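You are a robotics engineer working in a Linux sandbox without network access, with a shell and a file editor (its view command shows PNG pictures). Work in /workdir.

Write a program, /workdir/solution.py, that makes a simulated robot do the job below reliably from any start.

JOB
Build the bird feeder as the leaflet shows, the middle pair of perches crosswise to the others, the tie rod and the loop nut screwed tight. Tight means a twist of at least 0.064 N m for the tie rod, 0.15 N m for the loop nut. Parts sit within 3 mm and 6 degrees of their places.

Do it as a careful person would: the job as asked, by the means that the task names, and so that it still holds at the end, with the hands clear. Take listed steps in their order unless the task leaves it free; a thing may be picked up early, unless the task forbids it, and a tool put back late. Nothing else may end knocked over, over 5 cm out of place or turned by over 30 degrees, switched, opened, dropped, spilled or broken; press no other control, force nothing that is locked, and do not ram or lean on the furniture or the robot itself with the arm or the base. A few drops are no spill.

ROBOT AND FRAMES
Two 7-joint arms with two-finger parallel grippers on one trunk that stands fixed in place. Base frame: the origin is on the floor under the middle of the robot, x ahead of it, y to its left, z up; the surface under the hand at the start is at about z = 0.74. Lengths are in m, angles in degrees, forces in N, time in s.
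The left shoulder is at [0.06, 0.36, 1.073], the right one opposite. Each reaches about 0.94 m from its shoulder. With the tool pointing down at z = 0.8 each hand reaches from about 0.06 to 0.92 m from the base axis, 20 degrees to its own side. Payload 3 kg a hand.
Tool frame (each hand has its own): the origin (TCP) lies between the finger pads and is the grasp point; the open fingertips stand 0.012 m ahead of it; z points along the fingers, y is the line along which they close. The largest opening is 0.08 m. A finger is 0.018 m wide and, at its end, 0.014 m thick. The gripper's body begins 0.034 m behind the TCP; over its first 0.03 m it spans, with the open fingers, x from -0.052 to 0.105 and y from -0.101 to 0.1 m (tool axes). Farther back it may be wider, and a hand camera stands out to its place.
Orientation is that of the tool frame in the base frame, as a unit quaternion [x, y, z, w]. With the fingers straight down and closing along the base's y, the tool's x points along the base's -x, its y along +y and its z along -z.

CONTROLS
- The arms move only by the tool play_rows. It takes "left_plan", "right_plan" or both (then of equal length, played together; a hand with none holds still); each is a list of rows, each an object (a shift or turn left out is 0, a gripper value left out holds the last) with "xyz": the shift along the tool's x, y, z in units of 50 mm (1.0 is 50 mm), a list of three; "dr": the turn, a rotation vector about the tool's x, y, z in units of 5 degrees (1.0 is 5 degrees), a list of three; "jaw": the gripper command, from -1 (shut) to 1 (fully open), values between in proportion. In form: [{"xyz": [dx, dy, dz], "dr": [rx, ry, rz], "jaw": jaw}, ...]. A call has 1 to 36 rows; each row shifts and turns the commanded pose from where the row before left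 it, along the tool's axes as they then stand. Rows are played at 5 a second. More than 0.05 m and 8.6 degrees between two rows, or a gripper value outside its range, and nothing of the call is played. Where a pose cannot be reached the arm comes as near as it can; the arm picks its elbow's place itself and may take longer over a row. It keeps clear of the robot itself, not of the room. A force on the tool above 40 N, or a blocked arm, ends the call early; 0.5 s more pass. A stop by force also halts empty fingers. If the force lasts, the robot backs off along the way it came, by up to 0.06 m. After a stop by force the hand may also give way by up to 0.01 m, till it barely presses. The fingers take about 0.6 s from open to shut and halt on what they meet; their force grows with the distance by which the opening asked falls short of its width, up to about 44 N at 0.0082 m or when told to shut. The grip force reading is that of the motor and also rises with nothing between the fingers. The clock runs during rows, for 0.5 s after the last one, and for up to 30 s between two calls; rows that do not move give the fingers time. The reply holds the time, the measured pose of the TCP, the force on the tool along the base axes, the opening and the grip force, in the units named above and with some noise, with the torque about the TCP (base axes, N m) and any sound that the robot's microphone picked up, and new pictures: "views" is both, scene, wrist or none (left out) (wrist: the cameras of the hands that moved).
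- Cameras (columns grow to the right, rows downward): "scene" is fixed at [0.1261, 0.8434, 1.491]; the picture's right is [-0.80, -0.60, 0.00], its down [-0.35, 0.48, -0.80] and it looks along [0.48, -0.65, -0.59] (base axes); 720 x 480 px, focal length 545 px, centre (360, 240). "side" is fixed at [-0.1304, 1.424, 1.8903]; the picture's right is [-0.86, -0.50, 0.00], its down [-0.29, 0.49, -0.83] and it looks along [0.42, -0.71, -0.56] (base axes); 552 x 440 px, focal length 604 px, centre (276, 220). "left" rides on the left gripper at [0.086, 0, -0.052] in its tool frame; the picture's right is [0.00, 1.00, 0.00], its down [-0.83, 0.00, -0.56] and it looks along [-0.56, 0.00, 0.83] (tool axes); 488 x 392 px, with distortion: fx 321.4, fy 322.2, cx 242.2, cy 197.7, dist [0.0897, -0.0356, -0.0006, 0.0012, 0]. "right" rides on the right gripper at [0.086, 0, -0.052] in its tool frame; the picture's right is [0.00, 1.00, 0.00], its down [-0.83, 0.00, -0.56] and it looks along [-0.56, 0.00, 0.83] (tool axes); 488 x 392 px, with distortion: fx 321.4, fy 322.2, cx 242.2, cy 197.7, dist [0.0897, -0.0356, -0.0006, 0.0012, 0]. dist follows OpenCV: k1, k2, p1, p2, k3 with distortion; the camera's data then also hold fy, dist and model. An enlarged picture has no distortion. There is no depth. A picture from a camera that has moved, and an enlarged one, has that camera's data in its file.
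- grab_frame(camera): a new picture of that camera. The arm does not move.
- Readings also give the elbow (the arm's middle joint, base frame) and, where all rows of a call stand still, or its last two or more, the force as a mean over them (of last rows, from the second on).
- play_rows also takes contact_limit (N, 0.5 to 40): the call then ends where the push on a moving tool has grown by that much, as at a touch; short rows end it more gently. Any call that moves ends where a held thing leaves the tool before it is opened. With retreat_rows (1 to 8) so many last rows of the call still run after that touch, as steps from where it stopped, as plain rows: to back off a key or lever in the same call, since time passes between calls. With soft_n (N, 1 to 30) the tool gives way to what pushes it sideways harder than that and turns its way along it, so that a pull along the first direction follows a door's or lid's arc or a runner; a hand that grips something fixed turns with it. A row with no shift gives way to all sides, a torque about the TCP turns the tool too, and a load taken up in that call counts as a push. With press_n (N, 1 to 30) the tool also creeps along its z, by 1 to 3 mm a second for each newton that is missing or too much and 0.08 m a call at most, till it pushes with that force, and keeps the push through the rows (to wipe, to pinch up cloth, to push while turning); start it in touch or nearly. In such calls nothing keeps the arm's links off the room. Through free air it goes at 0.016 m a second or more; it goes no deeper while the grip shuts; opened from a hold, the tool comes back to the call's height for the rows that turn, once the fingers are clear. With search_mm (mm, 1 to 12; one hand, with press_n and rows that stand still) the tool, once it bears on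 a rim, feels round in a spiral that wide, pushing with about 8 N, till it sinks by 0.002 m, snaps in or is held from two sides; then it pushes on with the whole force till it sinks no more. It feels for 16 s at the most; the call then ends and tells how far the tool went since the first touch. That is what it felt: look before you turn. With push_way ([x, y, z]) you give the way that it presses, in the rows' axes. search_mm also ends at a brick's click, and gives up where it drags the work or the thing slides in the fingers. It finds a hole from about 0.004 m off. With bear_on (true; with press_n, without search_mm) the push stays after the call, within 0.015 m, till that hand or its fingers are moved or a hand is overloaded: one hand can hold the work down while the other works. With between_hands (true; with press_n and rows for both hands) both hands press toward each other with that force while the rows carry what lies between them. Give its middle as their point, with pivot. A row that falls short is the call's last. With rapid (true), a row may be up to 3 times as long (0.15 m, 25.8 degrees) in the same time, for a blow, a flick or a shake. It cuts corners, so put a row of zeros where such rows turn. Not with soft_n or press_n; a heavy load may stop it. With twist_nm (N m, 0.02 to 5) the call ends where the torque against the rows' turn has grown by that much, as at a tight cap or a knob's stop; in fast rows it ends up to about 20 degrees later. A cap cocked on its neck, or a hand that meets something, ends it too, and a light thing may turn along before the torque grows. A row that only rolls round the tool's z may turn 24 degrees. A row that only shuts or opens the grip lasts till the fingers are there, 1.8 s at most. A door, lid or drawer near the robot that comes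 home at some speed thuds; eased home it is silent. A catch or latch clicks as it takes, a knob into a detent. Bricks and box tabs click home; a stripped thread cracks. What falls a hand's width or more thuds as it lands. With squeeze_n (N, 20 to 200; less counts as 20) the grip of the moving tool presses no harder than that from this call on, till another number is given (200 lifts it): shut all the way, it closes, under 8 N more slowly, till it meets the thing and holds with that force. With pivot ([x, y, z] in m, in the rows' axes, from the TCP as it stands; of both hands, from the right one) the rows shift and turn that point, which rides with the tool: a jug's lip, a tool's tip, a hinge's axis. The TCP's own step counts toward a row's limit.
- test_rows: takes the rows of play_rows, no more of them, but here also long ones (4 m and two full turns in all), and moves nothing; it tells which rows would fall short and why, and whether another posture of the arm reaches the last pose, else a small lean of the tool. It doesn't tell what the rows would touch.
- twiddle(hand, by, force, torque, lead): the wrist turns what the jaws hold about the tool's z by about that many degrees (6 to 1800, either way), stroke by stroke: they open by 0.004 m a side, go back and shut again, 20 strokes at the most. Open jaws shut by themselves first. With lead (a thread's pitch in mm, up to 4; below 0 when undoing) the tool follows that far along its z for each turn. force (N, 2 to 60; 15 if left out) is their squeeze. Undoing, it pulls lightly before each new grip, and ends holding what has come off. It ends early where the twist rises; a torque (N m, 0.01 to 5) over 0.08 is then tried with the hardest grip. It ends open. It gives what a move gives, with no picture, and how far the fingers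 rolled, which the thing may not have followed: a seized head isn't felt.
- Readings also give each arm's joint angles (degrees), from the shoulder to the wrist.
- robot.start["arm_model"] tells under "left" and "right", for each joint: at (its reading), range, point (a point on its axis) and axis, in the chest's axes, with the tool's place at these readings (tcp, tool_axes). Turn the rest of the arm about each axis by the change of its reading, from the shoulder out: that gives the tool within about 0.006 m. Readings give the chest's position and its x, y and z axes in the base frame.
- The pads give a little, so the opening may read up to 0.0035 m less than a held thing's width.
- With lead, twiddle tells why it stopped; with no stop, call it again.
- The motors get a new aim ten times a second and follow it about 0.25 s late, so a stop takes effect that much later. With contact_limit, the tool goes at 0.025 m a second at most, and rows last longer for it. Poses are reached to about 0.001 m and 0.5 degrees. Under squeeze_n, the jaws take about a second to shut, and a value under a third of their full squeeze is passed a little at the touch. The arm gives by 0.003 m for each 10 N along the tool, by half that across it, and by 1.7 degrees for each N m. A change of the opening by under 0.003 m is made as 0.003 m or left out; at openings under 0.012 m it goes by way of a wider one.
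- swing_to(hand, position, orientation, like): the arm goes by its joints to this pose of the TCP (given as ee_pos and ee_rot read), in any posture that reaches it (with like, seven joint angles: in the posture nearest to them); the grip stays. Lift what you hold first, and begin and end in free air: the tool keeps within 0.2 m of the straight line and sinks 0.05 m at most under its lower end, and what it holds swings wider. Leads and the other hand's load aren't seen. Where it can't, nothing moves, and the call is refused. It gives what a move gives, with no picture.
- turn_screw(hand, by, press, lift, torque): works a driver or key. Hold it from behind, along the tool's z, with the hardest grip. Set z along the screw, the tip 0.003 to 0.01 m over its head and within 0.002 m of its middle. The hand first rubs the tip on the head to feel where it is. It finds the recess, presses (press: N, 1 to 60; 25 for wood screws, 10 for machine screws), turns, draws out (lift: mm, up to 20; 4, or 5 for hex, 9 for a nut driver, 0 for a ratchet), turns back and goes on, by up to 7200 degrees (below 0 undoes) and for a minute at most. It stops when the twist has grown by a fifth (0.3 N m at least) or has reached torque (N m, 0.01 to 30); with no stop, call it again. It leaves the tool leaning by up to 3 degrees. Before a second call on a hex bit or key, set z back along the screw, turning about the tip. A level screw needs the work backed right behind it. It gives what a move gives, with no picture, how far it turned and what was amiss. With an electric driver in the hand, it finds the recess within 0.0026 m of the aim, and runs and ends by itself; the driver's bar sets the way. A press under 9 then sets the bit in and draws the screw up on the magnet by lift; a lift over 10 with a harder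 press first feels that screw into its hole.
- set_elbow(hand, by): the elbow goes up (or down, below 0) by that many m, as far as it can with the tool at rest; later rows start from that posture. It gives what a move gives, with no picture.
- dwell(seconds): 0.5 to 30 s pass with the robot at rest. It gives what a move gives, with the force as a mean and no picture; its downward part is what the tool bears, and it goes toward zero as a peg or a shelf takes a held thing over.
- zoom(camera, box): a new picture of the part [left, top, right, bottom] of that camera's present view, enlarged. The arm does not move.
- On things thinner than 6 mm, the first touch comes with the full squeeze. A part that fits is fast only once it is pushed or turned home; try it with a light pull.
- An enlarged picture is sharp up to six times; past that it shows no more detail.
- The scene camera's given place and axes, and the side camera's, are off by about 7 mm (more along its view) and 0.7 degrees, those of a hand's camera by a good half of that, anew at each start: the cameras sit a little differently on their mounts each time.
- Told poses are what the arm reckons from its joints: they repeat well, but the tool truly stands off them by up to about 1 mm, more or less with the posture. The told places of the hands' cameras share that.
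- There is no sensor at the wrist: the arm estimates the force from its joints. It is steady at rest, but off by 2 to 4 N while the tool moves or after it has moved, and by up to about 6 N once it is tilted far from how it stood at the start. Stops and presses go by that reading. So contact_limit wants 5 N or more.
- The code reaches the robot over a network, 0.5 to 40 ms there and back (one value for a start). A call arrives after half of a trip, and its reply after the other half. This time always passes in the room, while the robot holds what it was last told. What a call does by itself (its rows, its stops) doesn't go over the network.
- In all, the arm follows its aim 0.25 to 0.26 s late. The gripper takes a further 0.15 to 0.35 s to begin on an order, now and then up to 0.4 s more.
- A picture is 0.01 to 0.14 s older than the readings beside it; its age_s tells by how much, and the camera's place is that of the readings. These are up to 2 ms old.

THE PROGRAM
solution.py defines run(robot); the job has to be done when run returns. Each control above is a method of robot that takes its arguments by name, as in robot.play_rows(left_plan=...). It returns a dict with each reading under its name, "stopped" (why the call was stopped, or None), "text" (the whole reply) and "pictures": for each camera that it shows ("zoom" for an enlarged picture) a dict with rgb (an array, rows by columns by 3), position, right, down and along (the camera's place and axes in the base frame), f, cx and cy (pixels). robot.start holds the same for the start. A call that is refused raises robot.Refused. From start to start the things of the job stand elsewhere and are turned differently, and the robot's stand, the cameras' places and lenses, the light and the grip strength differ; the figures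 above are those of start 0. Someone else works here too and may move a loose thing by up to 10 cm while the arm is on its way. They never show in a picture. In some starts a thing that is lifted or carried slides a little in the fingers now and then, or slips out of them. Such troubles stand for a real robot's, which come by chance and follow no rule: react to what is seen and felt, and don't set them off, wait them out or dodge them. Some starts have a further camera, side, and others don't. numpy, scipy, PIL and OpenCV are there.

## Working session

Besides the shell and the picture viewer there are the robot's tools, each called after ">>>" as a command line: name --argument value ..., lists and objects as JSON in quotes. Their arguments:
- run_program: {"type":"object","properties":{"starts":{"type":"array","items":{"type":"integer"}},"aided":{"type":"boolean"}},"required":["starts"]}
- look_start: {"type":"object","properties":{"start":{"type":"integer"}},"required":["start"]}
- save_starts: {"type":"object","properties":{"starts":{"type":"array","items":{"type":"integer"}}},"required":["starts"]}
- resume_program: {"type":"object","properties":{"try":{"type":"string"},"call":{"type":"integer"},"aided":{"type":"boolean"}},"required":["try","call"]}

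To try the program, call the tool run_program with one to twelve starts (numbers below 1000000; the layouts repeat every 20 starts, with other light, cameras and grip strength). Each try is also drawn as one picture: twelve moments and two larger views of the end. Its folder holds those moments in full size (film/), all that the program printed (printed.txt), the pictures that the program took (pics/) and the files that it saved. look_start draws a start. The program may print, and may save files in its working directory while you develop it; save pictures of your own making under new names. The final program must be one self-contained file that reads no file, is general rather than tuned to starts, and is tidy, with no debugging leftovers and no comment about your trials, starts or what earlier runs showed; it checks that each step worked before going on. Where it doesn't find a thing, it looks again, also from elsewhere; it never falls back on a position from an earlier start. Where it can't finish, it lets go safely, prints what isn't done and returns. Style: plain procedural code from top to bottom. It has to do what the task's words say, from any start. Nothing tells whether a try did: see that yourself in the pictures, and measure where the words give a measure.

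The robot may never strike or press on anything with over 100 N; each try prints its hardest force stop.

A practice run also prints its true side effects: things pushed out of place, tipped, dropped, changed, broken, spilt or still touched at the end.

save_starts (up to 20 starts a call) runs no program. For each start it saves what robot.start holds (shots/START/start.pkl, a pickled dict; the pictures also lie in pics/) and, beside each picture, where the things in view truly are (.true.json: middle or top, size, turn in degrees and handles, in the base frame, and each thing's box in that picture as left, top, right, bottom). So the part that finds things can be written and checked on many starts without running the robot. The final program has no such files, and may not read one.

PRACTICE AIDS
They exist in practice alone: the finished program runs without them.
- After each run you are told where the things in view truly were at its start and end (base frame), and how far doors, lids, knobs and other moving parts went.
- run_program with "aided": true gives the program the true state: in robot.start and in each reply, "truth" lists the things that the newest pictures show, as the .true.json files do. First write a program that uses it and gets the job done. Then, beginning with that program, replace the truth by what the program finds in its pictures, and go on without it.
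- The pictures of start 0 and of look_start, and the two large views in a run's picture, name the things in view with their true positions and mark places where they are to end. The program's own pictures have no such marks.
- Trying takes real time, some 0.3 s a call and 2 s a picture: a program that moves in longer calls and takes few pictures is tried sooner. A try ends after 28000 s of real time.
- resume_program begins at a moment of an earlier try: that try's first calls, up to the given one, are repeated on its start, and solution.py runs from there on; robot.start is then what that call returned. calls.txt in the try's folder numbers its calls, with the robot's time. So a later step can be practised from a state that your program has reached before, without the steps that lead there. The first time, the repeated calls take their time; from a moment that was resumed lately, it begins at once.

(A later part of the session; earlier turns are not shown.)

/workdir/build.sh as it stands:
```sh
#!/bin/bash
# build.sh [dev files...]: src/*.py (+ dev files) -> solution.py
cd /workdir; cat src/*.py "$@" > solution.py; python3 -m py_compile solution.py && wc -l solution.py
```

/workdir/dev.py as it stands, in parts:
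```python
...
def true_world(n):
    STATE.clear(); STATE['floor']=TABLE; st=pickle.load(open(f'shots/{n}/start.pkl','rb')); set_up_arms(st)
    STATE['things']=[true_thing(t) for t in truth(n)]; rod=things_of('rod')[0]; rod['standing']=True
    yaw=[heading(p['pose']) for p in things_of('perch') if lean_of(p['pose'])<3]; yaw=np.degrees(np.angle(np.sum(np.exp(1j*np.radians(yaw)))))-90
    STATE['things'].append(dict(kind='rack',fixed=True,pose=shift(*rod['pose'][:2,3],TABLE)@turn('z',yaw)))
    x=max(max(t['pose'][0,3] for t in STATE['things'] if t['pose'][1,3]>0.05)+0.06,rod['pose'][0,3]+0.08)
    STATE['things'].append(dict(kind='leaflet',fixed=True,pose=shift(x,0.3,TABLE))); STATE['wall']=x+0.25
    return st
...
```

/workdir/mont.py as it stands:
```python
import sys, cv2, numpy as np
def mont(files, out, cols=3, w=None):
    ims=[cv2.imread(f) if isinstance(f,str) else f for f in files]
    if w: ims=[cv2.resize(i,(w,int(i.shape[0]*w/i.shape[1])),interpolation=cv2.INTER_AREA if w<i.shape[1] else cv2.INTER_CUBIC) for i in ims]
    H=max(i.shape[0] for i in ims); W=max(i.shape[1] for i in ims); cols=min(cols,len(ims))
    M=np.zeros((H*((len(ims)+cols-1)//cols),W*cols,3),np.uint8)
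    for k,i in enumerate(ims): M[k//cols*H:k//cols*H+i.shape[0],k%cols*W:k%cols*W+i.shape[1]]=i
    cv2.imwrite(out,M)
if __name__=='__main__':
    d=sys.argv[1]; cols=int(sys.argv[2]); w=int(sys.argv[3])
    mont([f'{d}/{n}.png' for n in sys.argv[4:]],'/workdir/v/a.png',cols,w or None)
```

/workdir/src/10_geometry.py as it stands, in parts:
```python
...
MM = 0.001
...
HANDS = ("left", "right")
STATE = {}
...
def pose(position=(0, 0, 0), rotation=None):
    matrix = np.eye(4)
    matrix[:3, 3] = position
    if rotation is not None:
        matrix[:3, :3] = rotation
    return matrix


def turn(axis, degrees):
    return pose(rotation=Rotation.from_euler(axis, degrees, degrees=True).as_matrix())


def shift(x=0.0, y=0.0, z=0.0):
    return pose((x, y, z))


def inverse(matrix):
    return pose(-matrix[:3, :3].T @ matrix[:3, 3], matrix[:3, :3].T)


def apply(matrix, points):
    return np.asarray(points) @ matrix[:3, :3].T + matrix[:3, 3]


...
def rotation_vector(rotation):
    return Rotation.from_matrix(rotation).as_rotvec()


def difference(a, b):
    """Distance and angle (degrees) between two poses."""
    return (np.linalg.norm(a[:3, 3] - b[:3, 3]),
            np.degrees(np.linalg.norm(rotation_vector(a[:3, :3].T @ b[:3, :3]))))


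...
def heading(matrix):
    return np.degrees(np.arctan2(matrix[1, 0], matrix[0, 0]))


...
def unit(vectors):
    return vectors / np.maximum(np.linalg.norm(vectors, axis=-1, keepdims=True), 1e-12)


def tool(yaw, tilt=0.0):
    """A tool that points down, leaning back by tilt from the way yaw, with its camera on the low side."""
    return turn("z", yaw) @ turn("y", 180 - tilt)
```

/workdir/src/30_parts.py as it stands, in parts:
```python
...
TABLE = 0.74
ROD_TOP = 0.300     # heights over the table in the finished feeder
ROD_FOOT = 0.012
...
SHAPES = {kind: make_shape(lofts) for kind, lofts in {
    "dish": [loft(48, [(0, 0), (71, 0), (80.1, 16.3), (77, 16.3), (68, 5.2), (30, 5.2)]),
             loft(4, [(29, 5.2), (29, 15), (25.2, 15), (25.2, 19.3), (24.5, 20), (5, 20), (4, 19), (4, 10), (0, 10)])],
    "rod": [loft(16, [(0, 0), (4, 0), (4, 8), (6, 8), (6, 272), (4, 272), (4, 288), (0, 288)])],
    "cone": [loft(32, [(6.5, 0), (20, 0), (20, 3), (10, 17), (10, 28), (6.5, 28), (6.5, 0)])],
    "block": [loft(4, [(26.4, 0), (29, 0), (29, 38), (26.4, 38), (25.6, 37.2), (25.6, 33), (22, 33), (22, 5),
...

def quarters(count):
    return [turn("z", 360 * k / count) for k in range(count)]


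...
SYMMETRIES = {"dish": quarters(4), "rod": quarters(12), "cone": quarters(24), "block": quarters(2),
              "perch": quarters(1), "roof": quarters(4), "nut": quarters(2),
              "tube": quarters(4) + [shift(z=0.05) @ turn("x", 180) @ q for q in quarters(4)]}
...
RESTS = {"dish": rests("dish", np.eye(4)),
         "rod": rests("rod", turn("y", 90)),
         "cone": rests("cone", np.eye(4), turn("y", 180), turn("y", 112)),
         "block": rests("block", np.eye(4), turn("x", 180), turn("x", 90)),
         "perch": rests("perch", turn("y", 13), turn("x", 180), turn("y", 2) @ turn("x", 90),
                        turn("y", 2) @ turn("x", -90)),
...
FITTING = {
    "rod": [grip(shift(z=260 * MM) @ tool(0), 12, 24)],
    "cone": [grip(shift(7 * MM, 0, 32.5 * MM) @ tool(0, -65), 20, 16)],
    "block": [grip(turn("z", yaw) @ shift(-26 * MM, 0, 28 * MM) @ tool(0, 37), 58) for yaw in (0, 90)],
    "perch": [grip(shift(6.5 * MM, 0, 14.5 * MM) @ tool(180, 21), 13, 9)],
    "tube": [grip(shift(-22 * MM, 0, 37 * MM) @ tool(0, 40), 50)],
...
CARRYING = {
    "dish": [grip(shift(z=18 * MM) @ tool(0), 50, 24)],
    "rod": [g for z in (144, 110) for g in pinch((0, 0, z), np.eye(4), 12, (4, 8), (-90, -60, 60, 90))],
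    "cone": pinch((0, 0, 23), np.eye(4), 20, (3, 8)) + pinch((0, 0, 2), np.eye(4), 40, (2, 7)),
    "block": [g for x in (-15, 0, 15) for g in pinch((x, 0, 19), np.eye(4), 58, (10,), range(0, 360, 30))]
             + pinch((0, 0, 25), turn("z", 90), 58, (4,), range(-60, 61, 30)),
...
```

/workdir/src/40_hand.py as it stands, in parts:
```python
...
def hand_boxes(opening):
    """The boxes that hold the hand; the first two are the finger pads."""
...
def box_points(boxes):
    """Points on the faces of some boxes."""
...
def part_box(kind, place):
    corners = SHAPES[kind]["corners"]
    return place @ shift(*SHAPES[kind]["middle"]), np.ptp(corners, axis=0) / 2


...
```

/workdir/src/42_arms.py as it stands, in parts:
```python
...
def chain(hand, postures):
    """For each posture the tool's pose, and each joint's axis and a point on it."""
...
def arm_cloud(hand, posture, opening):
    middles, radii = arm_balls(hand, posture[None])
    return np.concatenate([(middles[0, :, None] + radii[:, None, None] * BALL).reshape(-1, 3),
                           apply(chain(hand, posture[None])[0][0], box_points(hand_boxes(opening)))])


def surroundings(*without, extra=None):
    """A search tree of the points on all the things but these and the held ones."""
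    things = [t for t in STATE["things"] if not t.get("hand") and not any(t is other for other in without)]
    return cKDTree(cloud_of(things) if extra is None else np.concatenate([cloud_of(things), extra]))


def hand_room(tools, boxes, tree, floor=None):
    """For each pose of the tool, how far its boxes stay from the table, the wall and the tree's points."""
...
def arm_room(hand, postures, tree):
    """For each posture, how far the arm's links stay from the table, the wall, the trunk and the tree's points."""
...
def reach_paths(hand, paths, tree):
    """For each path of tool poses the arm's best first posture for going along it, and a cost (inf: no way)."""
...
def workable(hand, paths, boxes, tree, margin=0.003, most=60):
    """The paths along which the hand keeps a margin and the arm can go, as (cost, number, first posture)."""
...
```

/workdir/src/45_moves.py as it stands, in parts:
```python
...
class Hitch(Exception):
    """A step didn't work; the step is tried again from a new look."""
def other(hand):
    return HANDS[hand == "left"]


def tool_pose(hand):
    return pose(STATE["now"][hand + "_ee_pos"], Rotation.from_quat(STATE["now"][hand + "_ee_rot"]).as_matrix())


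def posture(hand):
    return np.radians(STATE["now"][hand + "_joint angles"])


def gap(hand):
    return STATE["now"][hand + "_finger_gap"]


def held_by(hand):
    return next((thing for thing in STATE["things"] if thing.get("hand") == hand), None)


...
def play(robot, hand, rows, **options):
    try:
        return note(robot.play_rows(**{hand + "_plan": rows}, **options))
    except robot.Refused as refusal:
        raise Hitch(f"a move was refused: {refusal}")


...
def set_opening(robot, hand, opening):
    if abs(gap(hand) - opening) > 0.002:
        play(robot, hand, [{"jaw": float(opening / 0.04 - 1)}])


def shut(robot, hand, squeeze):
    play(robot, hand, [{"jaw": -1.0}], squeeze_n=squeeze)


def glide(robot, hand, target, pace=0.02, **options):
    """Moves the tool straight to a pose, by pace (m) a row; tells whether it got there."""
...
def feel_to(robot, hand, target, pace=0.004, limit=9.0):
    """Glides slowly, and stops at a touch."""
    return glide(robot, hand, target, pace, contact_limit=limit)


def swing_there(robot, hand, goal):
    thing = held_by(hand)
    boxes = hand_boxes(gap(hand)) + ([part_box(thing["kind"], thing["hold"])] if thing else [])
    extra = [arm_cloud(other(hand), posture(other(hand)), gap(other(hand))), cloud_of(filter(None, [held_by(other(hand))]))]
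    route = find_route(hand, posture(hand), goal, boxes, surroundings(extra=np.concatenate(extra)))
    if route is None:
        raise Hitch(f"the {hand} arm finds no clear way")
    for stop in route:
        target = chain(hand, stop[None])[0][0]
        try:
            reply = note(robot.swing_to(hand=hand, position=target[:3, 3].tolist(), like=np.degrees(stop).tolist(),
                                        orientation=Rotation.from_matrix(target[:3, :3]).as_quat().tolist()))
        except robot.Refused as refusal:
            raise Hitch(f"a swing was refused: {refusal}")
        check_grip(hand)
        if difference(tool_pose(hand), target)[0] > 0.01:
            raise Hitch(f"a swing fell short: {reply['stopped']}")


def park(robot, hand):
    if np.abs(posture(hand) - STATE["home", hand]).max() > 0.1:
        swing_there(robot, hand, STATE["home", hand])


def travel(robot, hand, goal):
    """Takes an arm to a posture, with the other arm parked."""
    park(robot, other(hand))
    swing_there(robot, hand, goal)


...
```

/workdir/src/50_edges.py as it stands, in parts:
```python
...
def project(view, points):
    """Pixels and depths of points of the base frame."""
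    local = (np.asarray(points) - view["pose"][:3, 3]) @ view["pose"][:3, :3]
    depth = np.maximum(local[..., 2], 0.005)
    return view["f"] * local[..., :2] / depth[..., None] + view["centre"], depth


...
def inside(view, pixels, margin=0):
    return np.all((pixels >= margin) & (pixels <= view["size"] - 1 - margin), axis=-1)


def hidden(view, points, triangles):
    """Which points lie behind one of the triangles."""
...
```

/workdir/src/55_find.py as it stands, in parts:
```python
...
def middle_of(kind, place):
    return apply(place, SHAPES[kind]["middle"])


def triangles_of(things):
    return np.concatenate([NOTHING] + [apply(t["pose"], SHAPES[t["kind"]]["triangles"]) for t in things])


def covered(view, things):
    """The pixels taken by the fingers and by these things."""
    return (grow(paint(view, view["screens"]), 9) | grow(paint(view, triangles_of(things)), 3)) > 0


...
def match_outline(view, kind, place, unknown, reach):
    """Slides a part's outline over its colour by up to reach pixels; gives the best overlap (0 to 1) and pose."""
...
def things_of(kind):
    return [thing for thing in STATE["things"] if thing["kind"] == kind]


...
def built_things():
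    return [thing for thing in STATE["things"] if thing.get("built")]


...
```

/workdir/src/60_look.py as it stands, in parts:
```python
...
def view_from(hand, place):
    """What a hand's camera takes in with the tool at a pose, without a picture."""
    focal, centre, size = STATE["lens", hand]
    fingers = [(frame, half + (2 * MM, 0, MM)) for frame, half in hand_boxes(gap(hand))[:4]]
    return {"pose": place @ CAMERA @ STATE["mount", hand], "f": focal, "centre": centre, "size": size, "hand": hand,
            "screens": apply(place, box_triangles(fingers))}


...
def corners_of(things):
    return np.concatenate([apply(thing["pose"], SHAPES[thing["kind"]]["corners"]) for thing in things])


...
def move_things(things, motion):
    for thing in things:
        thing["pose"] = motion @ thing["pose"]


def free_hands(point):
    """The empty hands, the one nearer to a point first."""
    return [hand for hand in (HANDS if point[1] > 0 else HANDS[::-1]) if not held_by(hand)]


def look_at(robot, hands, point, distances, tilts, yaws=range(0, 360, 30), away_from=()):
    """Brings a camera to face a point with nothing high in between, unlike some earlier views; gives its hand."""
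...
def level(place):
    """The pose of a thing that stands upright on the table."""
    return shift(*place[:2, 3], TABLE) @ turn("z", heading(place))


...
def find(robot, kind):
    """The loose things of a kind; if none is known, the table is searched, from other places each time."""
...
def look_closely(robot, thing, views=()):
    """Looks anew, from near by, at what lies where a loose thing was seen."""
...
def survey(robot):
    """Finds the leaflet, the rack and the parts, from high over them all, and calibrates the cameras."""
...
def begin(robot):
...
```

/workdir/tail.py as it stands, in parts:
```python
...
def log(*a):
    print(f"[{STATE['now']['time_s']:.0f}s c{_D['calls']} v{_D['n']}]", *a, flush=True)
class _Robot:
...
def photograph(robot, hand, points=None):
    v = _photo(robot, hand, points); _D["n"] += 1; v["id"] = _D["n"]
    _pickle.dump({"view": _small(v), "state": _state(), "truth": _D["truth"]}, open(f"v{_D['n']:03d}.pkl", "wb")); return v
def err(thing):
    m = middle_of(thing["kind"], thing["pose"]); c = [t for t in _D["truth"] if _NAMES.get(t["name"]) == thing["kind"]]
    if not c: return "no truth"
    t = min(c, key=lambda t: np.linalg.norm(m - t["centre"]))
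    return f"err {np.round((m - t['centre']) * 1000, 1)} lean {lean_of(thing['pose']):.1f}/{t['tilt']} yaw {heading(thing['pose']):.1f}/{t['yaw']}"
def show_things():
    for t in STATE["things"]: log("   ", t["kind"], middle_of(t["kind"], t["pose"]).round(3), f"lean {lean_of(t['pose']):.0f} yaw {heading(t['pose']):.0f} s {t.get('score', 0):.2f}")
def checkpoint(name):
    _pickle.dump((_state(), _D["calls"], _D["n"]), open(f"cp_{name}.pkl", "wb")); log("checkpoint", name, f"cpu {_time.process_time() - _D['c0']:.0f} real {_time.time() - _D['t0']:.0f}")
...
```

```bash
cd /workdir && cat > src/70_handle.py <<'E'
# ---------------------------------------------------------------- taking parts, putting them down, handing them over

def approach(place, grip):
    """The tool's poses on the way to a grip, from where it takes a last look."""
    end = place @ grip["pose"]
    return [shift(z=0.055) @ end @ shift(z=-0.03), shift(z=0.04) @ end, shift(z=0.02) @ end, end]


def find_ways(hand, kind, places, grips, tree, path_to=approach, margin=0.003):
    """The ways in which a hand can have a part at one of some places in one of some grips, the easiest first."""
    ways = []
    for opening in sorted({grip["opening"] for grip in grips}):
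        options = [{"hand": hand, "grip": grip, "number": number, "place": place @ symmetry}
                   for grip in grips if grip["opening"] == opening
                   for number, place in enumerate(places) for symmetry in SYMMETRIES[kind]]
        paths = [path_to(option["place"], option["grip"]) for option in options]
        for cost, k, first in workable(hand, paths, hand_boxes(opening), tree, margin) if paths else ():
            ways.append({**options[k], "cost": cost, "posture": first})
    return sorted(ways, key=cost_of)


def cost_of(way):
    return way["cost"]


def best_of_each_grip(ways):
    return list({id(way["grip"]): way for way in ways[::-1]}.values())


def ways_to_take(thing, hand, grips):
    return find_ways(hand, thing["kind"], [thing["pose"]], grips, surroundings(), margin=0.002)


def present_grip(thing):
    return {**thing["grip"], "pose": inverse(thing["hold"])}


def sharpen(robot, hand, thing):
    """Measures a loose part from where the hand is about to take it."""
    view = photograph(robot, hand, corners_of([thing]))
    frame = shift(*middle_of(thing["kind"], thing["pose"]))
    spreads = [(4, 4, 1.2, 1, 1, 4), (6, 6, 6, 7, 7, 7)]
    if thing.get("standing"):
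        frame, spreads = thing["pose"], [(2, 2, 0.3, 1, 1, 0.01)]
    fits = [measure(thing.get("views", []) + [view], [thing], frame, spread, 10) for spread in spreads]
    motion, share = fits[-1] if fits[-1][1] > fits[0][1] + 0.06 else fits[0]
    move_things([thing], motion)
    if min(share, measure([view], [thing], frame, [0.01] * 6, 0)[1]) < SEEN:
        raise Hitch(f"the {thing['kind']} isn't where it was seen")


def measure_hold(views, thing):
    """Finds how a part sits in the fingers, which it may have slid in."""
    frame = tool_pose(thing["hand"])
    swing = np.degrees(0.003 / SHAPES[thing["kind"]]["radius"])
    motion, share = measure(views, [thing], frame, (2, 0.5, 2, 0.5, min(swing, 3), 0.7), 4)
    if share < 0.6:
        wide = measure(views, [thing], frame, (5, 1, 5, 2, min(4 * swing, 10), 3), 14)
        motion, share = wide if wide[1] > share + 0.05 else (motion, share)
    if share < SEEN:
        raise Hitch(f"the {thing['kind']} doesn't sit in the fingers as it should")
    move_things([thing], motion)
    thing["hold"] = inverse(frame) @ thing["pose"]


def grasp(robot, hand, thing, grip):
    shut(robot, hand, 200 if thing["kind"] in THREADS else 30)
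    if not -0.005 < gap(hand) - grip["width"] < 0.003 or gap(hand) < 0.0015:
        set_opening(robot, hand, grip["opening"])
        raise Hitch(f"the fingers have missed the {thing['kind']}")
    thing.update(hand=hand, hold=inverse(grip["pose"]), grip=grip, width=gap(hand), standing=False, views=[])
    thing["pose"] = tool_pose(hand) @ thing["hold"]


def release(robot, hand):
    thing = held_by(hand)
    thing["hand"] = None
    set_opening(robot, hand, thing["grip"]["opening"])


def way_out(robot, hand):
    """Takes a hand back along the way by which it came in among the things."""
    while STATE.get(("way out", hand)):
        glide(robot, hand, STATE["way out", hand].pop(0), 0.008)


def reach_for(robot, thing, way):
    """Brings the open fingers round a part; gives False if a last look calls for another way."""
    hand, grip = way["hand"], way["grip"]
    thing["pose"] = way["place"]
    set_opening(robot, hand, grip["opening"])
    travel(robot, hand, way["posture"])
    sharpen(robot, hand, thing)
    path = approach(thing["pose"], grip)
    if hand_room(np.array(path), hand_boxes(grip["opening"]), surroundings()).min() < 0.0005:
        return False
    STATE["way out", hand] = [path[1], path[0]]
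    if not (glide(robot, hand, path[1], 0.012) and feel_to(robot, hand, path[-1])):
        raise Hitch(f"the hand can't get to the {thing['kind']}")
    settle(robot, hand, path[-1], 0.0007)
    return True


def take(robot, thing, way, rise=0.08):
    if not reach_for(robot, thing, way):
        return False
    hand = way["hand"]
    grasp(robot, hand, thing, way["grip"])
    STATE["way out", hand] = [shift(z=rise) @ tool_pose(hand)]
    way_out(robot, hand)
    return True


def free_places(thing, near, rests):
    """Poses in which a part could lie on open spots of the table, near a point."""
    kind = thing["kind"]
    grid = np.stack(np.meshgrid(np.arange(0.28, 0.8, 0.02), np.arange(-0.6, 0.6, 0.02)), -1).reshape(-1, 2)
    room = cKDTree(surroundings(thing).data[:, :2]).query(grid)[0] - SHAPES[kind]["radius"]
    merit = np.minimum(room, 0.08) - 0.25 * np.linalg.norm(grid - near[:2], axis=1)
    merit[(room < 0.02) | (STATE["area"].find_simplex(grid) < 0)] = -np.inf
    places = []
    while np.isfinite(merit.max()) and len(places) < 48 * len(rests):
        spot = grid[merit.argmax()]
        merit[np.linalg.norm(grid - spot, axis=1) < 0.07] = -np.inf
        places += [shift(*spot) @ turned @ shift(*-middle_of(kind, rest)[:2]) @ rest
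                   for turned in quarters(8) for rest in rests]
    return places


def put_down(robot, hand, places=()):
    """Lays the held part on the table: at one of some places if it can, else anywhere, best the right way up."""
    thing = held_by(hand)
    kind, near = thing["kind"], tool_pose(hand)[:3, 3]
    try:
        measure_hold([photograph(robot, hand, corners_of([thing]))], thing)
    except Hitch as hitch:
        print("Going by the last look:", hitch)
    ways = []
    for choice in (places, *(free_places(thing, near, [rest]) for rest in RESTS[kind])):
        ways = ways or find_ways(hand, kind, choice, [present_grip(thing)], surroundings(), margin=0.001)
    if not ways:
        raise Hitch(f"there is no way to put the {kind} down")
    travel(robot, hand, ways[0]["posture"])
    path = approach(ways[0]["place"], ways[0]["grip"])
    STATE["way out", hand] = [path[1], path[0]]
    glide(robot, hand, path[2], 0.01)
    feel_to(robot, hand, shift(z=0.001) @ path[-1], 0.003)
    release(robot, hand)
    thing["score"] = 0.5
    way_out(robot, hand)


def plan_relay(thing, takes, fitters):
    """A way to take a part, and places to lay it on from which a hand can take it to build it in."""
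    kind, tree = thing["kind"], surroundings(thing)
    places = free_places(thing, np.array([0.45, 0.0]), RESTS[kind][:1])
    goals = sorted((way for hand, grips in fitters.items() for way in find_ways(hand, kind, places, grips, tree, margin=0.004)),
                   key=cost_of)[:10]
    plans = []
    for first in takes[:14]:
        puts = find_ways(first["hand"], kind, [goal["place"] for goal in goals], [first["grip"]], tree)
        if puts:
            plans.append((first["cost"] + puts[0]["cost"], first, [goals[put["number"]]["place"] for put in puts[:3]]))
    return min(plans, key=lambda plan: plan[0])[1:] if plans else None


def backed(place):
    """The tool's poses on its way straight in to a pose."""
    return [place @ shift(z=-back) for back in (0.06, 0.03, 0.0)]


def plan_meeting(kind, giver, given, grips):
    """Where two hands can meet so that the other one gets a part in one of some grips: a cost and their ways."""
    taker, tree = other(giver), surroundings()
    crowd = cKDTree(np.concatenate([apply(given["pose"], box_points(hand_boxes(opening)))
                                    for opening in (given["width"], given["opening"])] + [SHAPES[kind]["cloud"]]))
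    pairs = [(grip, symmetry) for grip in grips for symmetry in SYMMETRIES[kind][::1 + len(SYMMETRIES[kind]) // 9]]
    rooms = [hand_room(np.array(backed(symmetry @ grip["pose"])), hand_boxes(grip["opening"]), crowd, -1.0).min()
             for grip, symmetry in pairs]
    options = []
    for k in np.argsort(rooms)[::-1][:4]:
        grip, symmetry = pairs[k]
        first, second = -given["pose"][:3, 2], -(symmetry @ grip["pose"])[:3, 2]
        apart = unit(first - second) * (1 if giver == "left" else -1)
        both = unit(first + second + 0.02 * np.cross(apart, (0.3, 0.5, 0.8)))
        middle = (given["pose"][:3, 3] + (symmetry @ grip["pose"])[:3, 3]) / 2
        frame = pose(middle, np.column_stack([np.cross(apart, both), apart, both]))
        options += [(grip, symmetry, shift(*spot) @ turn("y", roll) @ inverse(frame), 0.004 / rooms[k] + 3 * (spot[2] - TABLE))
                    for spot in MEETING_SPOTS for roll in (0, -45, -90) if rooms[k] > 0.003]
    if not options:
        return None
    boxes = hand_boxes(given["opening"])
    gives = workable(giver, [backed(place @ given["pose"])[::-1] for _, _, place, _ in options],
                     boxes + [part_box(kind, inverse(given["pose"]))], tree, 0.02)
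    plans = []
    for cost, number, first in gives[:12]:
        grip, symmetry, place, extra = options[number]
        ways = workable(taker, [backed(place @ symmetry @ grip["pose"])], hand_boxes(grip["opening"]), tree, 0.02)
        if ways and arm_room(taker, ways[0][2][None], cKDTree(arm_cloud(giver, first, given["opening"])))[0] > 0.015:
            plans.append({"cost": cost + ways[0][0] + extra, "postures": (first, ways[0][2]), "grip": grip,
                          "symmetry": symmetry})
    return min(plans, key=cost_of, default=None)


MEETING_SPOTS = [(x, y, TABLE + z) for x, z in ((0.42, 0.17), (0.58, 0.17), (0.4, 0.32), (0.56, 0.42))
                 for y in (-0.2, 0.0, 0.2)]


def plan_handover(thing, takes, fitters):
    """A way to take a part from which the other hand can take it over to build it in."""
    plans = []
    for first in takes:
        meeting = plan_meeting(thing["kind"], first["hand"], first["grip"], fitters.get(other(first["hand"]), []))
        if meeting:
            plans.append((first["cost"] + meeting["cost"], first))
        if len(plans) == 4:
            break
    return min(plans, key=lambda plan: plan[0])[1] if plans else None


def hand_over(robot, giver, grips):
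    thing, taker = held_by(giver), other(giver)
    measure_hold([photograph(robot, giver, corners_of([thing]))], thing)
    meeting = plan_meeting(thing["kind"], giver, present_grip(thing), grips)
    if meeting is None:
        raise Hitch(f"the hands can't meet to pass the {thing['kind']}")
    grip, given = meeting["grip"], thing["grip"]
    set_opening(robot, taker, grip["opening"])
    travel(robot, giver, meeting["postures"][0])
    swing_there(robot, taker, meeting["postures"][1])
    views = [photograph(robot, hand, corners_of([thing])) for hand in (giver, taker)]
    views[1]["screens"] = np.concatenate([views[1]["screens"], views[0]["screens"]])
    measure_hold(views[:1], thing)
    motion, share = measure(views[1:], [thing], shift(*middle_of(thing["kind"], thing["pose"])), (2, 2, 2, 1.5, 1.5, 1.5), 6)
    if share < SEEN:
        raise Hitch(f"the {taker} hand doesn't see the {thing['kind']} that it is to take")
    path = backed(motion @ thing["pose"] @ meeting["symmetry"] @ grip["pose"])
    STATE["way out", taker] = path[:1]
    if not (glide(robot, taker, path[1], 0.01) and feel_to(robot, taker, path[2])):
        raise Hitch(f"the {taker} hand can't get to the {thing['kind']}")
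    settle(robot, taker, path[2], 0.0005)
    grasp(robot, taker, thing, grip)
    STATE["way out", taker], STATE["way out", giver] = [], backed(tool_pose(giver))[:1]
    set_opening(robot, giver, given["opening"])
    way_out(robot, giver)
    park(robot, giver)


E
python3 - <<'E'
def sub(p,a,b):
    s=open(p).read(); assert a in s,(p,a); open(p,'w').write(s.replace(a,b,1))
sub('/workdir/src/45_moves.py','''def swing_there''','''def settle(robot, hand, target, within=0.00025):
    """Takes up what is left of the way to a pose."""
    for _ in range(3):
        distance, angle = difference(tool_pose(hand), target)
        if distance < within and angle < 1000 * within:
            break
        glide(robot, hand, target, 0.004)


def swing_there''')
sub('/workdir/src/30_parts.py','''def quarters''','''THREADS = {"rod": 8 * MM, "nut": 11 * MM}     # how far each is screwed
PITCH = 1.25 * MM


def quarters''')
E
cat > src/80_build.py <<'E'
# ---------------------------------------------------------------- building the feeder

def step(kind, support, *places):
    """A step of the leaflet: a part, the kind of part that it goes on, and its possible places on that."""
    return {"kind": kind, "support": support, "places": places}


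PERCH = step("perch", "block", *(half @ shift(38 * MM, 0, 12 * MM) for half in quarters(2)))
TIER = [PERCH, PERCH, step("tube", "block", shift(z=33 * MM))]
CROSSWISE = step("block", "tube", shift(z=45 * MM) @ turn("z", 90))
LEAFLET = [step("rod", "dish", shift(z=ROD_FOOT)), step("cone", "dish", shift(z=20 * MM)),
           step("block", "dish", *(shift(z=15 * MM) @ quarter for quarter in quarters(4)[:2])), *TIER,
           CROSSWISE, *TIER, CROSSWISE, *TIER,
           step("roof", "tube", shift(z=45 * MM)), step("nut", "roof", shift(z=40 * MM))]
# How far over its seat a part first meets what it goes on.
ENTRIES = {"cone": 0.0, "block": 5 * MM, "perch": 11 * MM, "tube": 5 * MM, "roof": 5 * MM, **THREADS}


def last_built(kind):
    return max((thing for thing in built_things() if thing["kind"] == kind), key=lambda thing: thing["pose"][2, 3])


def open_places(step):
    """The step's places, on its support, that no part has taken yet."""
    taken = [thing["pose"][:3, 3] for thing in built_things() if thing["kind"] == step["kind"]]
    return [place for place in step["places"]
            if all(np.linalg.norm((last_built(step["support"])["pose"] @ place)[:3, 3] - point) > 0.02 for point in taken)]


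def upright(place):
    return shift(*place[:3, 3]) @ turn("z", heading(place))


def seat_of(step, place):
    return upright(last_built(step["support"])["pose"]) @ place


def rise_for(kind, place):
    """How far over its seat a part is brought first: clear of its socket, or of the tie rod's top."""
    return 0.05 if kind in ("rod", "perch") else TABLE + ROD_TOP + 0.025 - place[2, 3]


def ways_to_fit(step, hand, grips, margin=0.002):
    def path_to(place, grip):
        path = approach(place, grip)
        return [shift(z=share * rise_for(step["kind"], place)) @ path[-1] for share in (1, 0.6)] + path

    places = open_places(step)
    ways = find_ways(hand, step["kind"], [seat_of(step, place) for place in places], grips, surroundings(), path_to, margin)
    return [{**way, "seat": inverse(seat_of(step, np.eye(4))) @ way["place"], "label": places[way["number"]]} for way in ways]


def spin(degrees):
    """A clockwise turn about the feeder's axis."""
    middle = last_built("dish")["pose"][:3, 3]
    return shift(*middle) @ turn("z", -degrees) @ shift(*-middle)


def fitting_options(step, hand):
    """For each grip the easiest way to fit a part, and the angle that the feeder has to be turned by first."""
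    ways = []
    for angle in (0, 30, 60, 90, 120, 150, 180) if step["kind"] == "perch" else (0, 45) * (step["kind"] != "rod") or (0,):
        if not any(way["cost"] < 1.5 for way in ways if way["angle"] == 0):
            move_things(built_things(), spin(angle))
            ways += [{**way, "angle": angle, "cost": way["cost"] + 1.5 * (angle > 0)}
                     for way in ways_to_fit(step, hand, FITTING[step["kind"]])]
            move_things(built_things(), spin(-angle))
    return best_of_each_grip(sorted(ways, key=cost_of))


def locate_feeder(robot):
    """Finds where the feeder stands, in case it was moved; gives two views of it."""
    views, feeder = [], built_things()
    top = max(corners_of([thing for thing in feeder if thing["kind"] != "rod"])[:, 2])
    for _ in range(2):
        dish = last_built("dish")["pose"]
        point = np.append(dish[:2, 3], top - 0.02)
        hand = look_at(robot, free_hands(point), point, (0.3, 0.38), (0, 15), away_from=views)
        view = photograph(robot, hand)
        motion, share = measure([view], feeder, dish, (5, 5, 0.5, 0.1, 0.1, 4), 12)
        if share < 0.5:
            unknown = covered(view, [thing for thing in STATE["things"] if not thing.get("built") and thing["kind"] != "rack"])
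            place = match_outline(view, "dish", dish, unknown, int(0.13 * view["f"] / project(view, point)[1]))[1]
            for yaw in sorted(range(-84, 97, 12), key=abs):
                guess = place @ turn("z", yaw) @ inverse(dish)
                move_things(feeder, guess)
                change, found = measure([view], feeder, guess @ dish, (6, 6, 0.5, 0.1, 0.1, 5), 20)
                move_things(feeder, inverse(guess))
                if found > share + 0.03:
                    motion, share = change @ guess, found
        if share < SEEN:
            raise Hitch("the feeder isn't to be seen")
        move_things(feeder, level(motion @ dish) @ inverse(dish))
        views.append(view)
    return views


def roll(robot, hand, degrees, pace=24, **options):
    """Turns the tool about its z by pace degrees a row; above 0 is the way that tightens."""
    count = int(np.ceil(abs(degrees) / pace))
    return play(robot, hand, [{"dr": [0, 0, degrees / count / 5]}] * count, **options) if count else STATE["now"]


def room_to_roll(hand, joints=None):
    """How many degrees the wrist can still turn the way that tightens."""
    joints = posture(hand) if joints is None else joints
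    tools, axes, _ = chain(hand, joints[None])
    low, high = STATE["arm", hand]["limits"][6]
    return np.degrees(high - joints[6] if axes[0, 6] @ tools[0, :3, 2] > 0 else joints[6] - low)


def with_most_roll(ways):
    """Of the easy ways, the one that leaves the wrist most room to turn."""
    return min(ways, key=lambda way: 0.3 * way["cost"] - room_to_roll(way["hand"], way["posture"]) / 100)


def turn_feeder(robot, degrees):
    """Turns the feeder on the table by its tie rod, the way that tightens the rod."""
    rod, grip = last_built("rod"), FITTING["rod"][0]
    ways = [way for hand in free_hands(rod["pose"][:3, 3]) for way in ways_to_take(rod, hand, [grip])]
    if not ways:
        raise Hitch("no hand reaches the tie rod's top")
    hand = min(ways, key=cost_of)["hand"]
    set_opening(robot, hand, grip["opening"])
    travel(robot, hand, min(ways, key=cost_of)["posture"])
    roll(robot, hand, min(0, room_to_roll(hand) - degrees - 10))
    sight_feeder(robot, hand, 4)
    path = approach(shift(*rod["pose"][:3, 3]) @ turn("z", heading(tool_pose(hand)) - heading(grip["pose"])), grip)
    STATE["way out", hand] = [path[1], path[0]]
    if not (glide(robot, hand, path[1], 0.012) and feel_to(robot, hand, path[-1])):
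        raise Hitch("the hand can't get to the tie rod")
    settle(robot, hand, path[-1], 0.0004)
    shut(robot, hand, 200)
    roll(robot, hand, degrees, 10)
    set_opening(robot, hand, grip["opening"])
    move_things(built_things(), spin(degrees))
    STATE["way out", hand] = [shift(z=0.075) @ tool_pose(hand)]
    way_out(robot, hand)
    sight_feeder(robot, hand, 8)


def sight_feeder(robot, hand, degrees):
    feeder, dish = built_things(), last_built("dish")["pose"]
    motion, share = measure([photograph(robot, hand, corners_of(feeder))], feeder, dish, (3, 3, 0.5, 0.1, 0.1, degrees), 8)
    if share < SEEN:
        raise Hitch("the feeder isn't where it was seen")
    move_things(feeder, level(motion @ dish) @ inverse(dish))


def fetch(robot, step):
    """Gets a part for a step into a hand that can fit it; gives that hand."""
    kind, fits = step["kind"], None
    for _ in range(12):
        fits = fits or {hand: fitting_options(step, hand) for hand in HANDS}
        fitters = {hand: [way["grip"] for way in ways] for hand, ways in fits.items() if ways}
        if not fitters:
            raise Hitch(f"no hand reaches the place of the {kind}")
        things, plans = find(robot, kind), []
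        for thing in things:
            doubt = 0 if thing.get("views") else 1.5 - thing["score"]
            plans += [(way["cost"] + fit["cost"] + doubt, thing, way, fit) for hand in fitters for fit in fits[hand]
                      for way in ways_to_take(thing, hand, [fit["grip"]])[:1]]
        _, thing, way, fit = min(plans, key=lambda plan: plan[0], default=(0, None, None, None))
        thing = thing or max(things, key=lambda thing: bool(thing.get("views")) + thing["score"])
        if not thing.get("views") and not thing.get("standing"):
            look_closely(robot, thing)
        elif way and fit["angle"]:
            turn_feeder(robot, fit["angle"])
            fits = None
        elif way:
            if take(robot, thing, way):
                return way["hand"]
        else:
            takes = best_of_each_grip(sorted((way for hand in HANDS for way in
                                              ways_to_take(thing, hand, FITTING[kind] + CARRYING[kind])), key=cost_of))
            takes.sort(key=cost_of)
            if not takes:
                thing["score"], thing["views"] = 0.0, []
                raise Hitch(f"no hand can get at the {kind}")
            relay = plan_relay(thing, takes, fitters)
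            first = relay[0] if relay else plan_handover(thing, takes, fitters)
            if take(robot, thing, first or takes[0]):
                if first and not relay:
                    hand_over(robot, first["hand"], fitters[other(first["hand"])])
                    return other(first["hand"])
                put_down(robot, thing["hand"], relay[1] if relay else ())
    raise Hitch(f"no {kind} can be had in a grip that fits")


def line_up(robot, thing, place, height, pace=0.008):
    """Brings a held part exactly over a place."""
    target = shift(z=height) @ place @ inverse(thing["hold"])
    glide(robot, thing["hand"], target, pace)
    settle(robot, thing["hand"], target)


def lower(robot, thing, place, height, pace=0.002):
    """Lowers a held part to some height over a place; tells whether it got there without a touch."""
    return feel_to(robot, thing["hand"], shift(z=height) @ place @ inverse(thing["hold"]), pace, 7.0)


def sight_rod_top(robot, thing):
    """Looks past the held part at the tie rod's top, and gives the place of that."""
    hand, rod = thing["hand"], last_built("rod")
    corners = corners_of([rod])
    top, choices = corners[corners[:, 2] > TABLE + ROD_TOP - 0.02], []
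    for offset in [(0, 0, 0)] + [way[:3, 0] * size for way in quarters(8) for size in (0.02, 0.035, 0.05, 0.065, 0.08)]:
        view = view_from(hand, shift(*offset) @ tool_pose(hand))
        screens = np.concatenate([view["screens"], triangles_of([thing]) + offset])
        if inside(view, project(view, top)[0], 15).all() and not hidden(view, top, screens).any():
            slant = np.linalg.norm(unit(top.mean(0) - view["pose"][:3, 3])[:2])
            choices.append((np.linalg.norm(offset) + 0.2 * slant * (thing["kind"] not in ("block", "tube")), offset))
    glide(robot, hand, shift(*min(choices, key=lambda choice: choice[0], default=(0, (0, 0, 0)))[1]) @ tool_pose(hand), 0.012)
    view = photograph(robot, hand, np.concatenate([top, corners_of([thing])]))
    measure_hold([view], thing)
    tip = shift(*apply(rod["pose"], (0, 0, ROD_TOP - ROD_FOOT)))
    motion, share = measure([photograph(robot, hand, top)], [rod], tip, (3, 3, 0.4, 0.3, 0.3, 0.01), 8)
    if share < SEEN:
        raise Hitch("the tie rod isn't where it was seen")
    return (motion @ tip)[:3, 3]


def sight_seat(robot, thing, step, seat):
    """Measures a held part and what it is to go on in one picture; gives the part's place."""
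    support = last_built(step["support"])
    corners = corners_of([thing, support])
    views = [photograph(robot, thing["hand"], corners[np.linalg.norm(corners - thing["pose"][:3, 3], axis=1) < 0.09])]
    measure_hold(views + ([photograph(robot, thing["hand"])] if thing["kind"] == "rod" else []), thing)
    motion, share = measure(views, [support], support["pose"], (2, 2, 0.8, 0.3, 0.3, 2), 6)
    if share < SEEN:
        raise Hitch(f"the {support['kind']} isn't where it was seen")
    move_things(built_things(), upright(motion @ support["pose"]) @ inverse(support["pose"]))
    return seat_of(step, seat)


def bring_in(robot, thing, step):
    """Brings a held part over its place, and down over the tie rod; gives the way in which it is fitted."""
    hand, kind = thing["hand"], thing["kind"]
    measure_hold([photograph(robot, hand, corners_of([thing]))], thing)
    ways = ways_to_fit(step, hand, [present_grip(thing)], 0.0005)
    if not ways:
        raise Hitch(f"the {kind} can't be fitted as it is held")
    way = with_most_roll(ways) if kind in THREADS else ways[0]
    travel(robot, hand, way["posture"])
    STATE["way out", hand] = [tool_pose(hand)]
    if kind not in ("rod", "perch"):
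        place = way["place"].copy()
        place[:2, 3] = sight_rod_top(robot, thing)[:2]
        line_up(robot, thing, place, rise_for(kind, place) - 0.02)
        STATE["way out", hand] = [shift(z=0.02) @ tool_pose(hand)]
        way["top"] = place
    return way


E
cat > e1.py <<'E'
def run(robot):
    robot=_Robot(robot); begin(robot)
    try:
        survey(robot); show_things(); log('dish',err(last_built('dish')),[(STATE['mount',h][:3,3]*1000).round(1) for h in HANDS]); checkpoint('survey')
        st=LEAFLET[0]; hand=fetch(robot,st); th=held_by(hand); log('took',hand,gap(hand),err(th))
        way=bring_in(robot,th,st); log('over',err(th)); checkpoint('rod_over')
        for k in range(2):
            line_up(robot,th,seat_of(st,way['seat']),0.008+0.008); place=sight_seat(robot,th,st,way['seat']); log('sight',err(th),err(last_built('dish')),th['pose'][:3,3],place[:3,3])
        line_up(robot,th,place,0.008+0.004); checkpoint('rod_lined')
    except Exception: print(_tb.format_exc())
E
python3 - <<'E'
s=open('/workdir/tail.py').read()
s+='''_measure = measure
def measure(views, things, frame, spread, search):
    m, share = _measure(views, things, frame, spread, search); c = m @ frame
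    log("    fit", "+".join(t["kind"] for t in things[:2]), [v.get("id") for v in views], f"{share:.2f}", ((c[:3, 3] - frame[:3, 3]) @ frame[:3, :3] * 1000).round(1), np.degrees(rotation_vector(frame[:3, :3].T @ c[:3, :3])).round(1)); return m, share
'''
open('/workdir/tail.py','w').write(s)
E
./build.sh tail.py e1.py
cat > t13.py <<'E'
from dev import *
for n in map(int,sys.argv[1:]):
    st=true_world(n); STATE['now']=st; things_of('dish')[0]['built']=True
    for hand, side in (("left", 1), ("right", -1)): STATE["home", hand] = reach_paths(hand, [[shift(0.33, 0.58 * side, 1.17) @ tool(0)]], surroundings())[0][0]
    STATE["area"] = Delaunay([thing["pose"][:2, 3] for thing in STATE["things"] if thing["kind"] != "leaflet"])
    STATE['things'].append(dict(kind='nut',pose=shift(.40,-.38,0)@turn('z',40*n)@RESTS['nut'][1],score=1))
    out=[]; t0=time.time()
    for step in LEAFLET:
        kind=step['kind']; fits={h:fitting_options(step,h) for h in HANDS}; fitters={h:[w['grip'] for w in ws] for h,ws in fits.items() if ws}
        things=[t for t in things_of(kind) if not t.get('built')]
        plans=[(w['cost']+f['cost'],t,w,f) for t in things for h in fitters for f in fits[h] for w in ways_to_take(t,h,[f['grip']])[:1]]
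        if not fitters: out.append(kind+':NOFIT'); break
        if plans: c,t,w,f=min(plans,key=lambda p:p[0]); how=w['hand'][0].upper()
        else:
            t=things[0]; takes=sorted(best_of_each_grip(sorted((w for h in HANDS for w in ways_to_take(t,h,FITTING[kind]+CARRYING[kind])),key=cost_of)),key=cost_of)
            r=plan_relay(t,takes,fitters); ho=None if r else plan_handover(t,takes,fitters); how='relay' if r else 'hand'+ho['hand'][0] if ho else 'NONE%d'%len(takes); f=min((w for ws in fits.values() for w in ws),key=cost_of); c=f['cost']
        if f['angle']: move_things(built_things(),spin(f['angle']))
        t.update(pose=seat_of(step,f['label']),built=True,standing=False); out.append(f"{kind[:2]}:{how}{f['angle'] or ''}({c:.1f})")
    print(n,' '.join(out),f'{time.time()-t0:.0f}s',flush=True)
E
(python3 t13.py 0 2 6 8 & python3 t13.py 1 9 10 18; wait)
```

```text
1806 solution.py
1 ro:R(0.7) co:R(1.7) bl:R(1.9) pe:R(3.0) pe:R180(5.1) tu:L(1.4) bl:L(1.4) pe:relay(1.5) pe:NONE0(2.2) tu:L(1.5) bl:L(2.0) pe:relay(1.1) pe:NONE0(1.2) tu:R(1.0) ro:L(1.1) nu:handr(0.3) 9s
0 ro:R(0.7) co:relay(0.9) bl:R(2.1) pe:R(2.7) pe:L(3.3) tu:L(1.4) bl:L(1.6) pe:relay(1.5) pe:NONE060(2.6) tu:L(1.5) bl:L(2.0) pe:relay(1.2) pe:NONE0(1.3) tu:L(1.1) ro:L(1.0) nu:handl(0.3) 14s
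9 ro:R(0.8) co:L(1.8) bl:R(2.1) pe:R60(3.6) pe:relay(1.6) tu:L(1.6) bl:L(1.5) pe:relay(1.7) pe:relay150(2.8) tu:L(1.4) bl:relay(0.6) pe:NONE0(1.2) pe:NONE0(1.9) tu:L(1.0) ro:L(1.6) nu:handr(0.4) 12s
2 ro:R(0.8) co:L(1.7) bl:L(2.1) pe:R(2.5) pe:L180(4.6) tu:L(1.3) bl:L(1.2) pe:L(2.7) pe:NONE0(1.2) tu:L(1.6) bl:L(1.3) pe:relay(1.3) pe:relay60(2.6) tu:L(1.7) ro:L(1.0) nu:handr(0.3) 9s
6 ro:handr(0.2) co:L(1.7) bl:L(1.7) pe:relay(1.3) pe:NONE0(1.4) tu:L(1.5) bl:R(1.3) pe:relay(1.4) pe:NONE090(2.7) tu:L(1.4) bl:L(1.4) pe:relay(1.3) pe:NONE0(1.3) tu:L(1.1) ro:L(1.1) nu:handr(0.3) 12s
10 ro:R(0.8) co:relay(0.9) bl:R(2.0) pe:relay60(2.8) pe:relay(1.6) tu:L(1.6) bl:L(1.3) pe:relay(1.6) pe:NONE0(2.0) tu:L(1.3) bl:L(1.4) pe:relay(1.2) pe:NONE0(1.6) tu:L(1.0) ro:L(1.1) nu:handr(0.3) 17s
8 ro:R(0.7) co:L(1.8) bl:L(2.1) pe:L(2.4) pe:R(2.5) tu:R(1.7) bl:L(1.7) pe:R(3.4) pe:relay60(2.7) tu:L(1.4) bl:L(2.0) pe:relay(1.2) pe:NONE0(1.5) tu:L(0.9) ro:R(1.2) nu:handr(0.3) 9s
18 ro:R(0.8) co:L(1.7) bl:L(2.4) pe:R(3.8) pe:R60(5.0) tu:L(1.6) bl:L(1.8) pe:L(3.3) pe:relay(1.5) tu:L(1.3) bl:L(3.7) pe:NONE0(1.1) pe:relay(1.6) tu:L(1.1) ro:L(1.0) nu:handl(0.3) 11s
```

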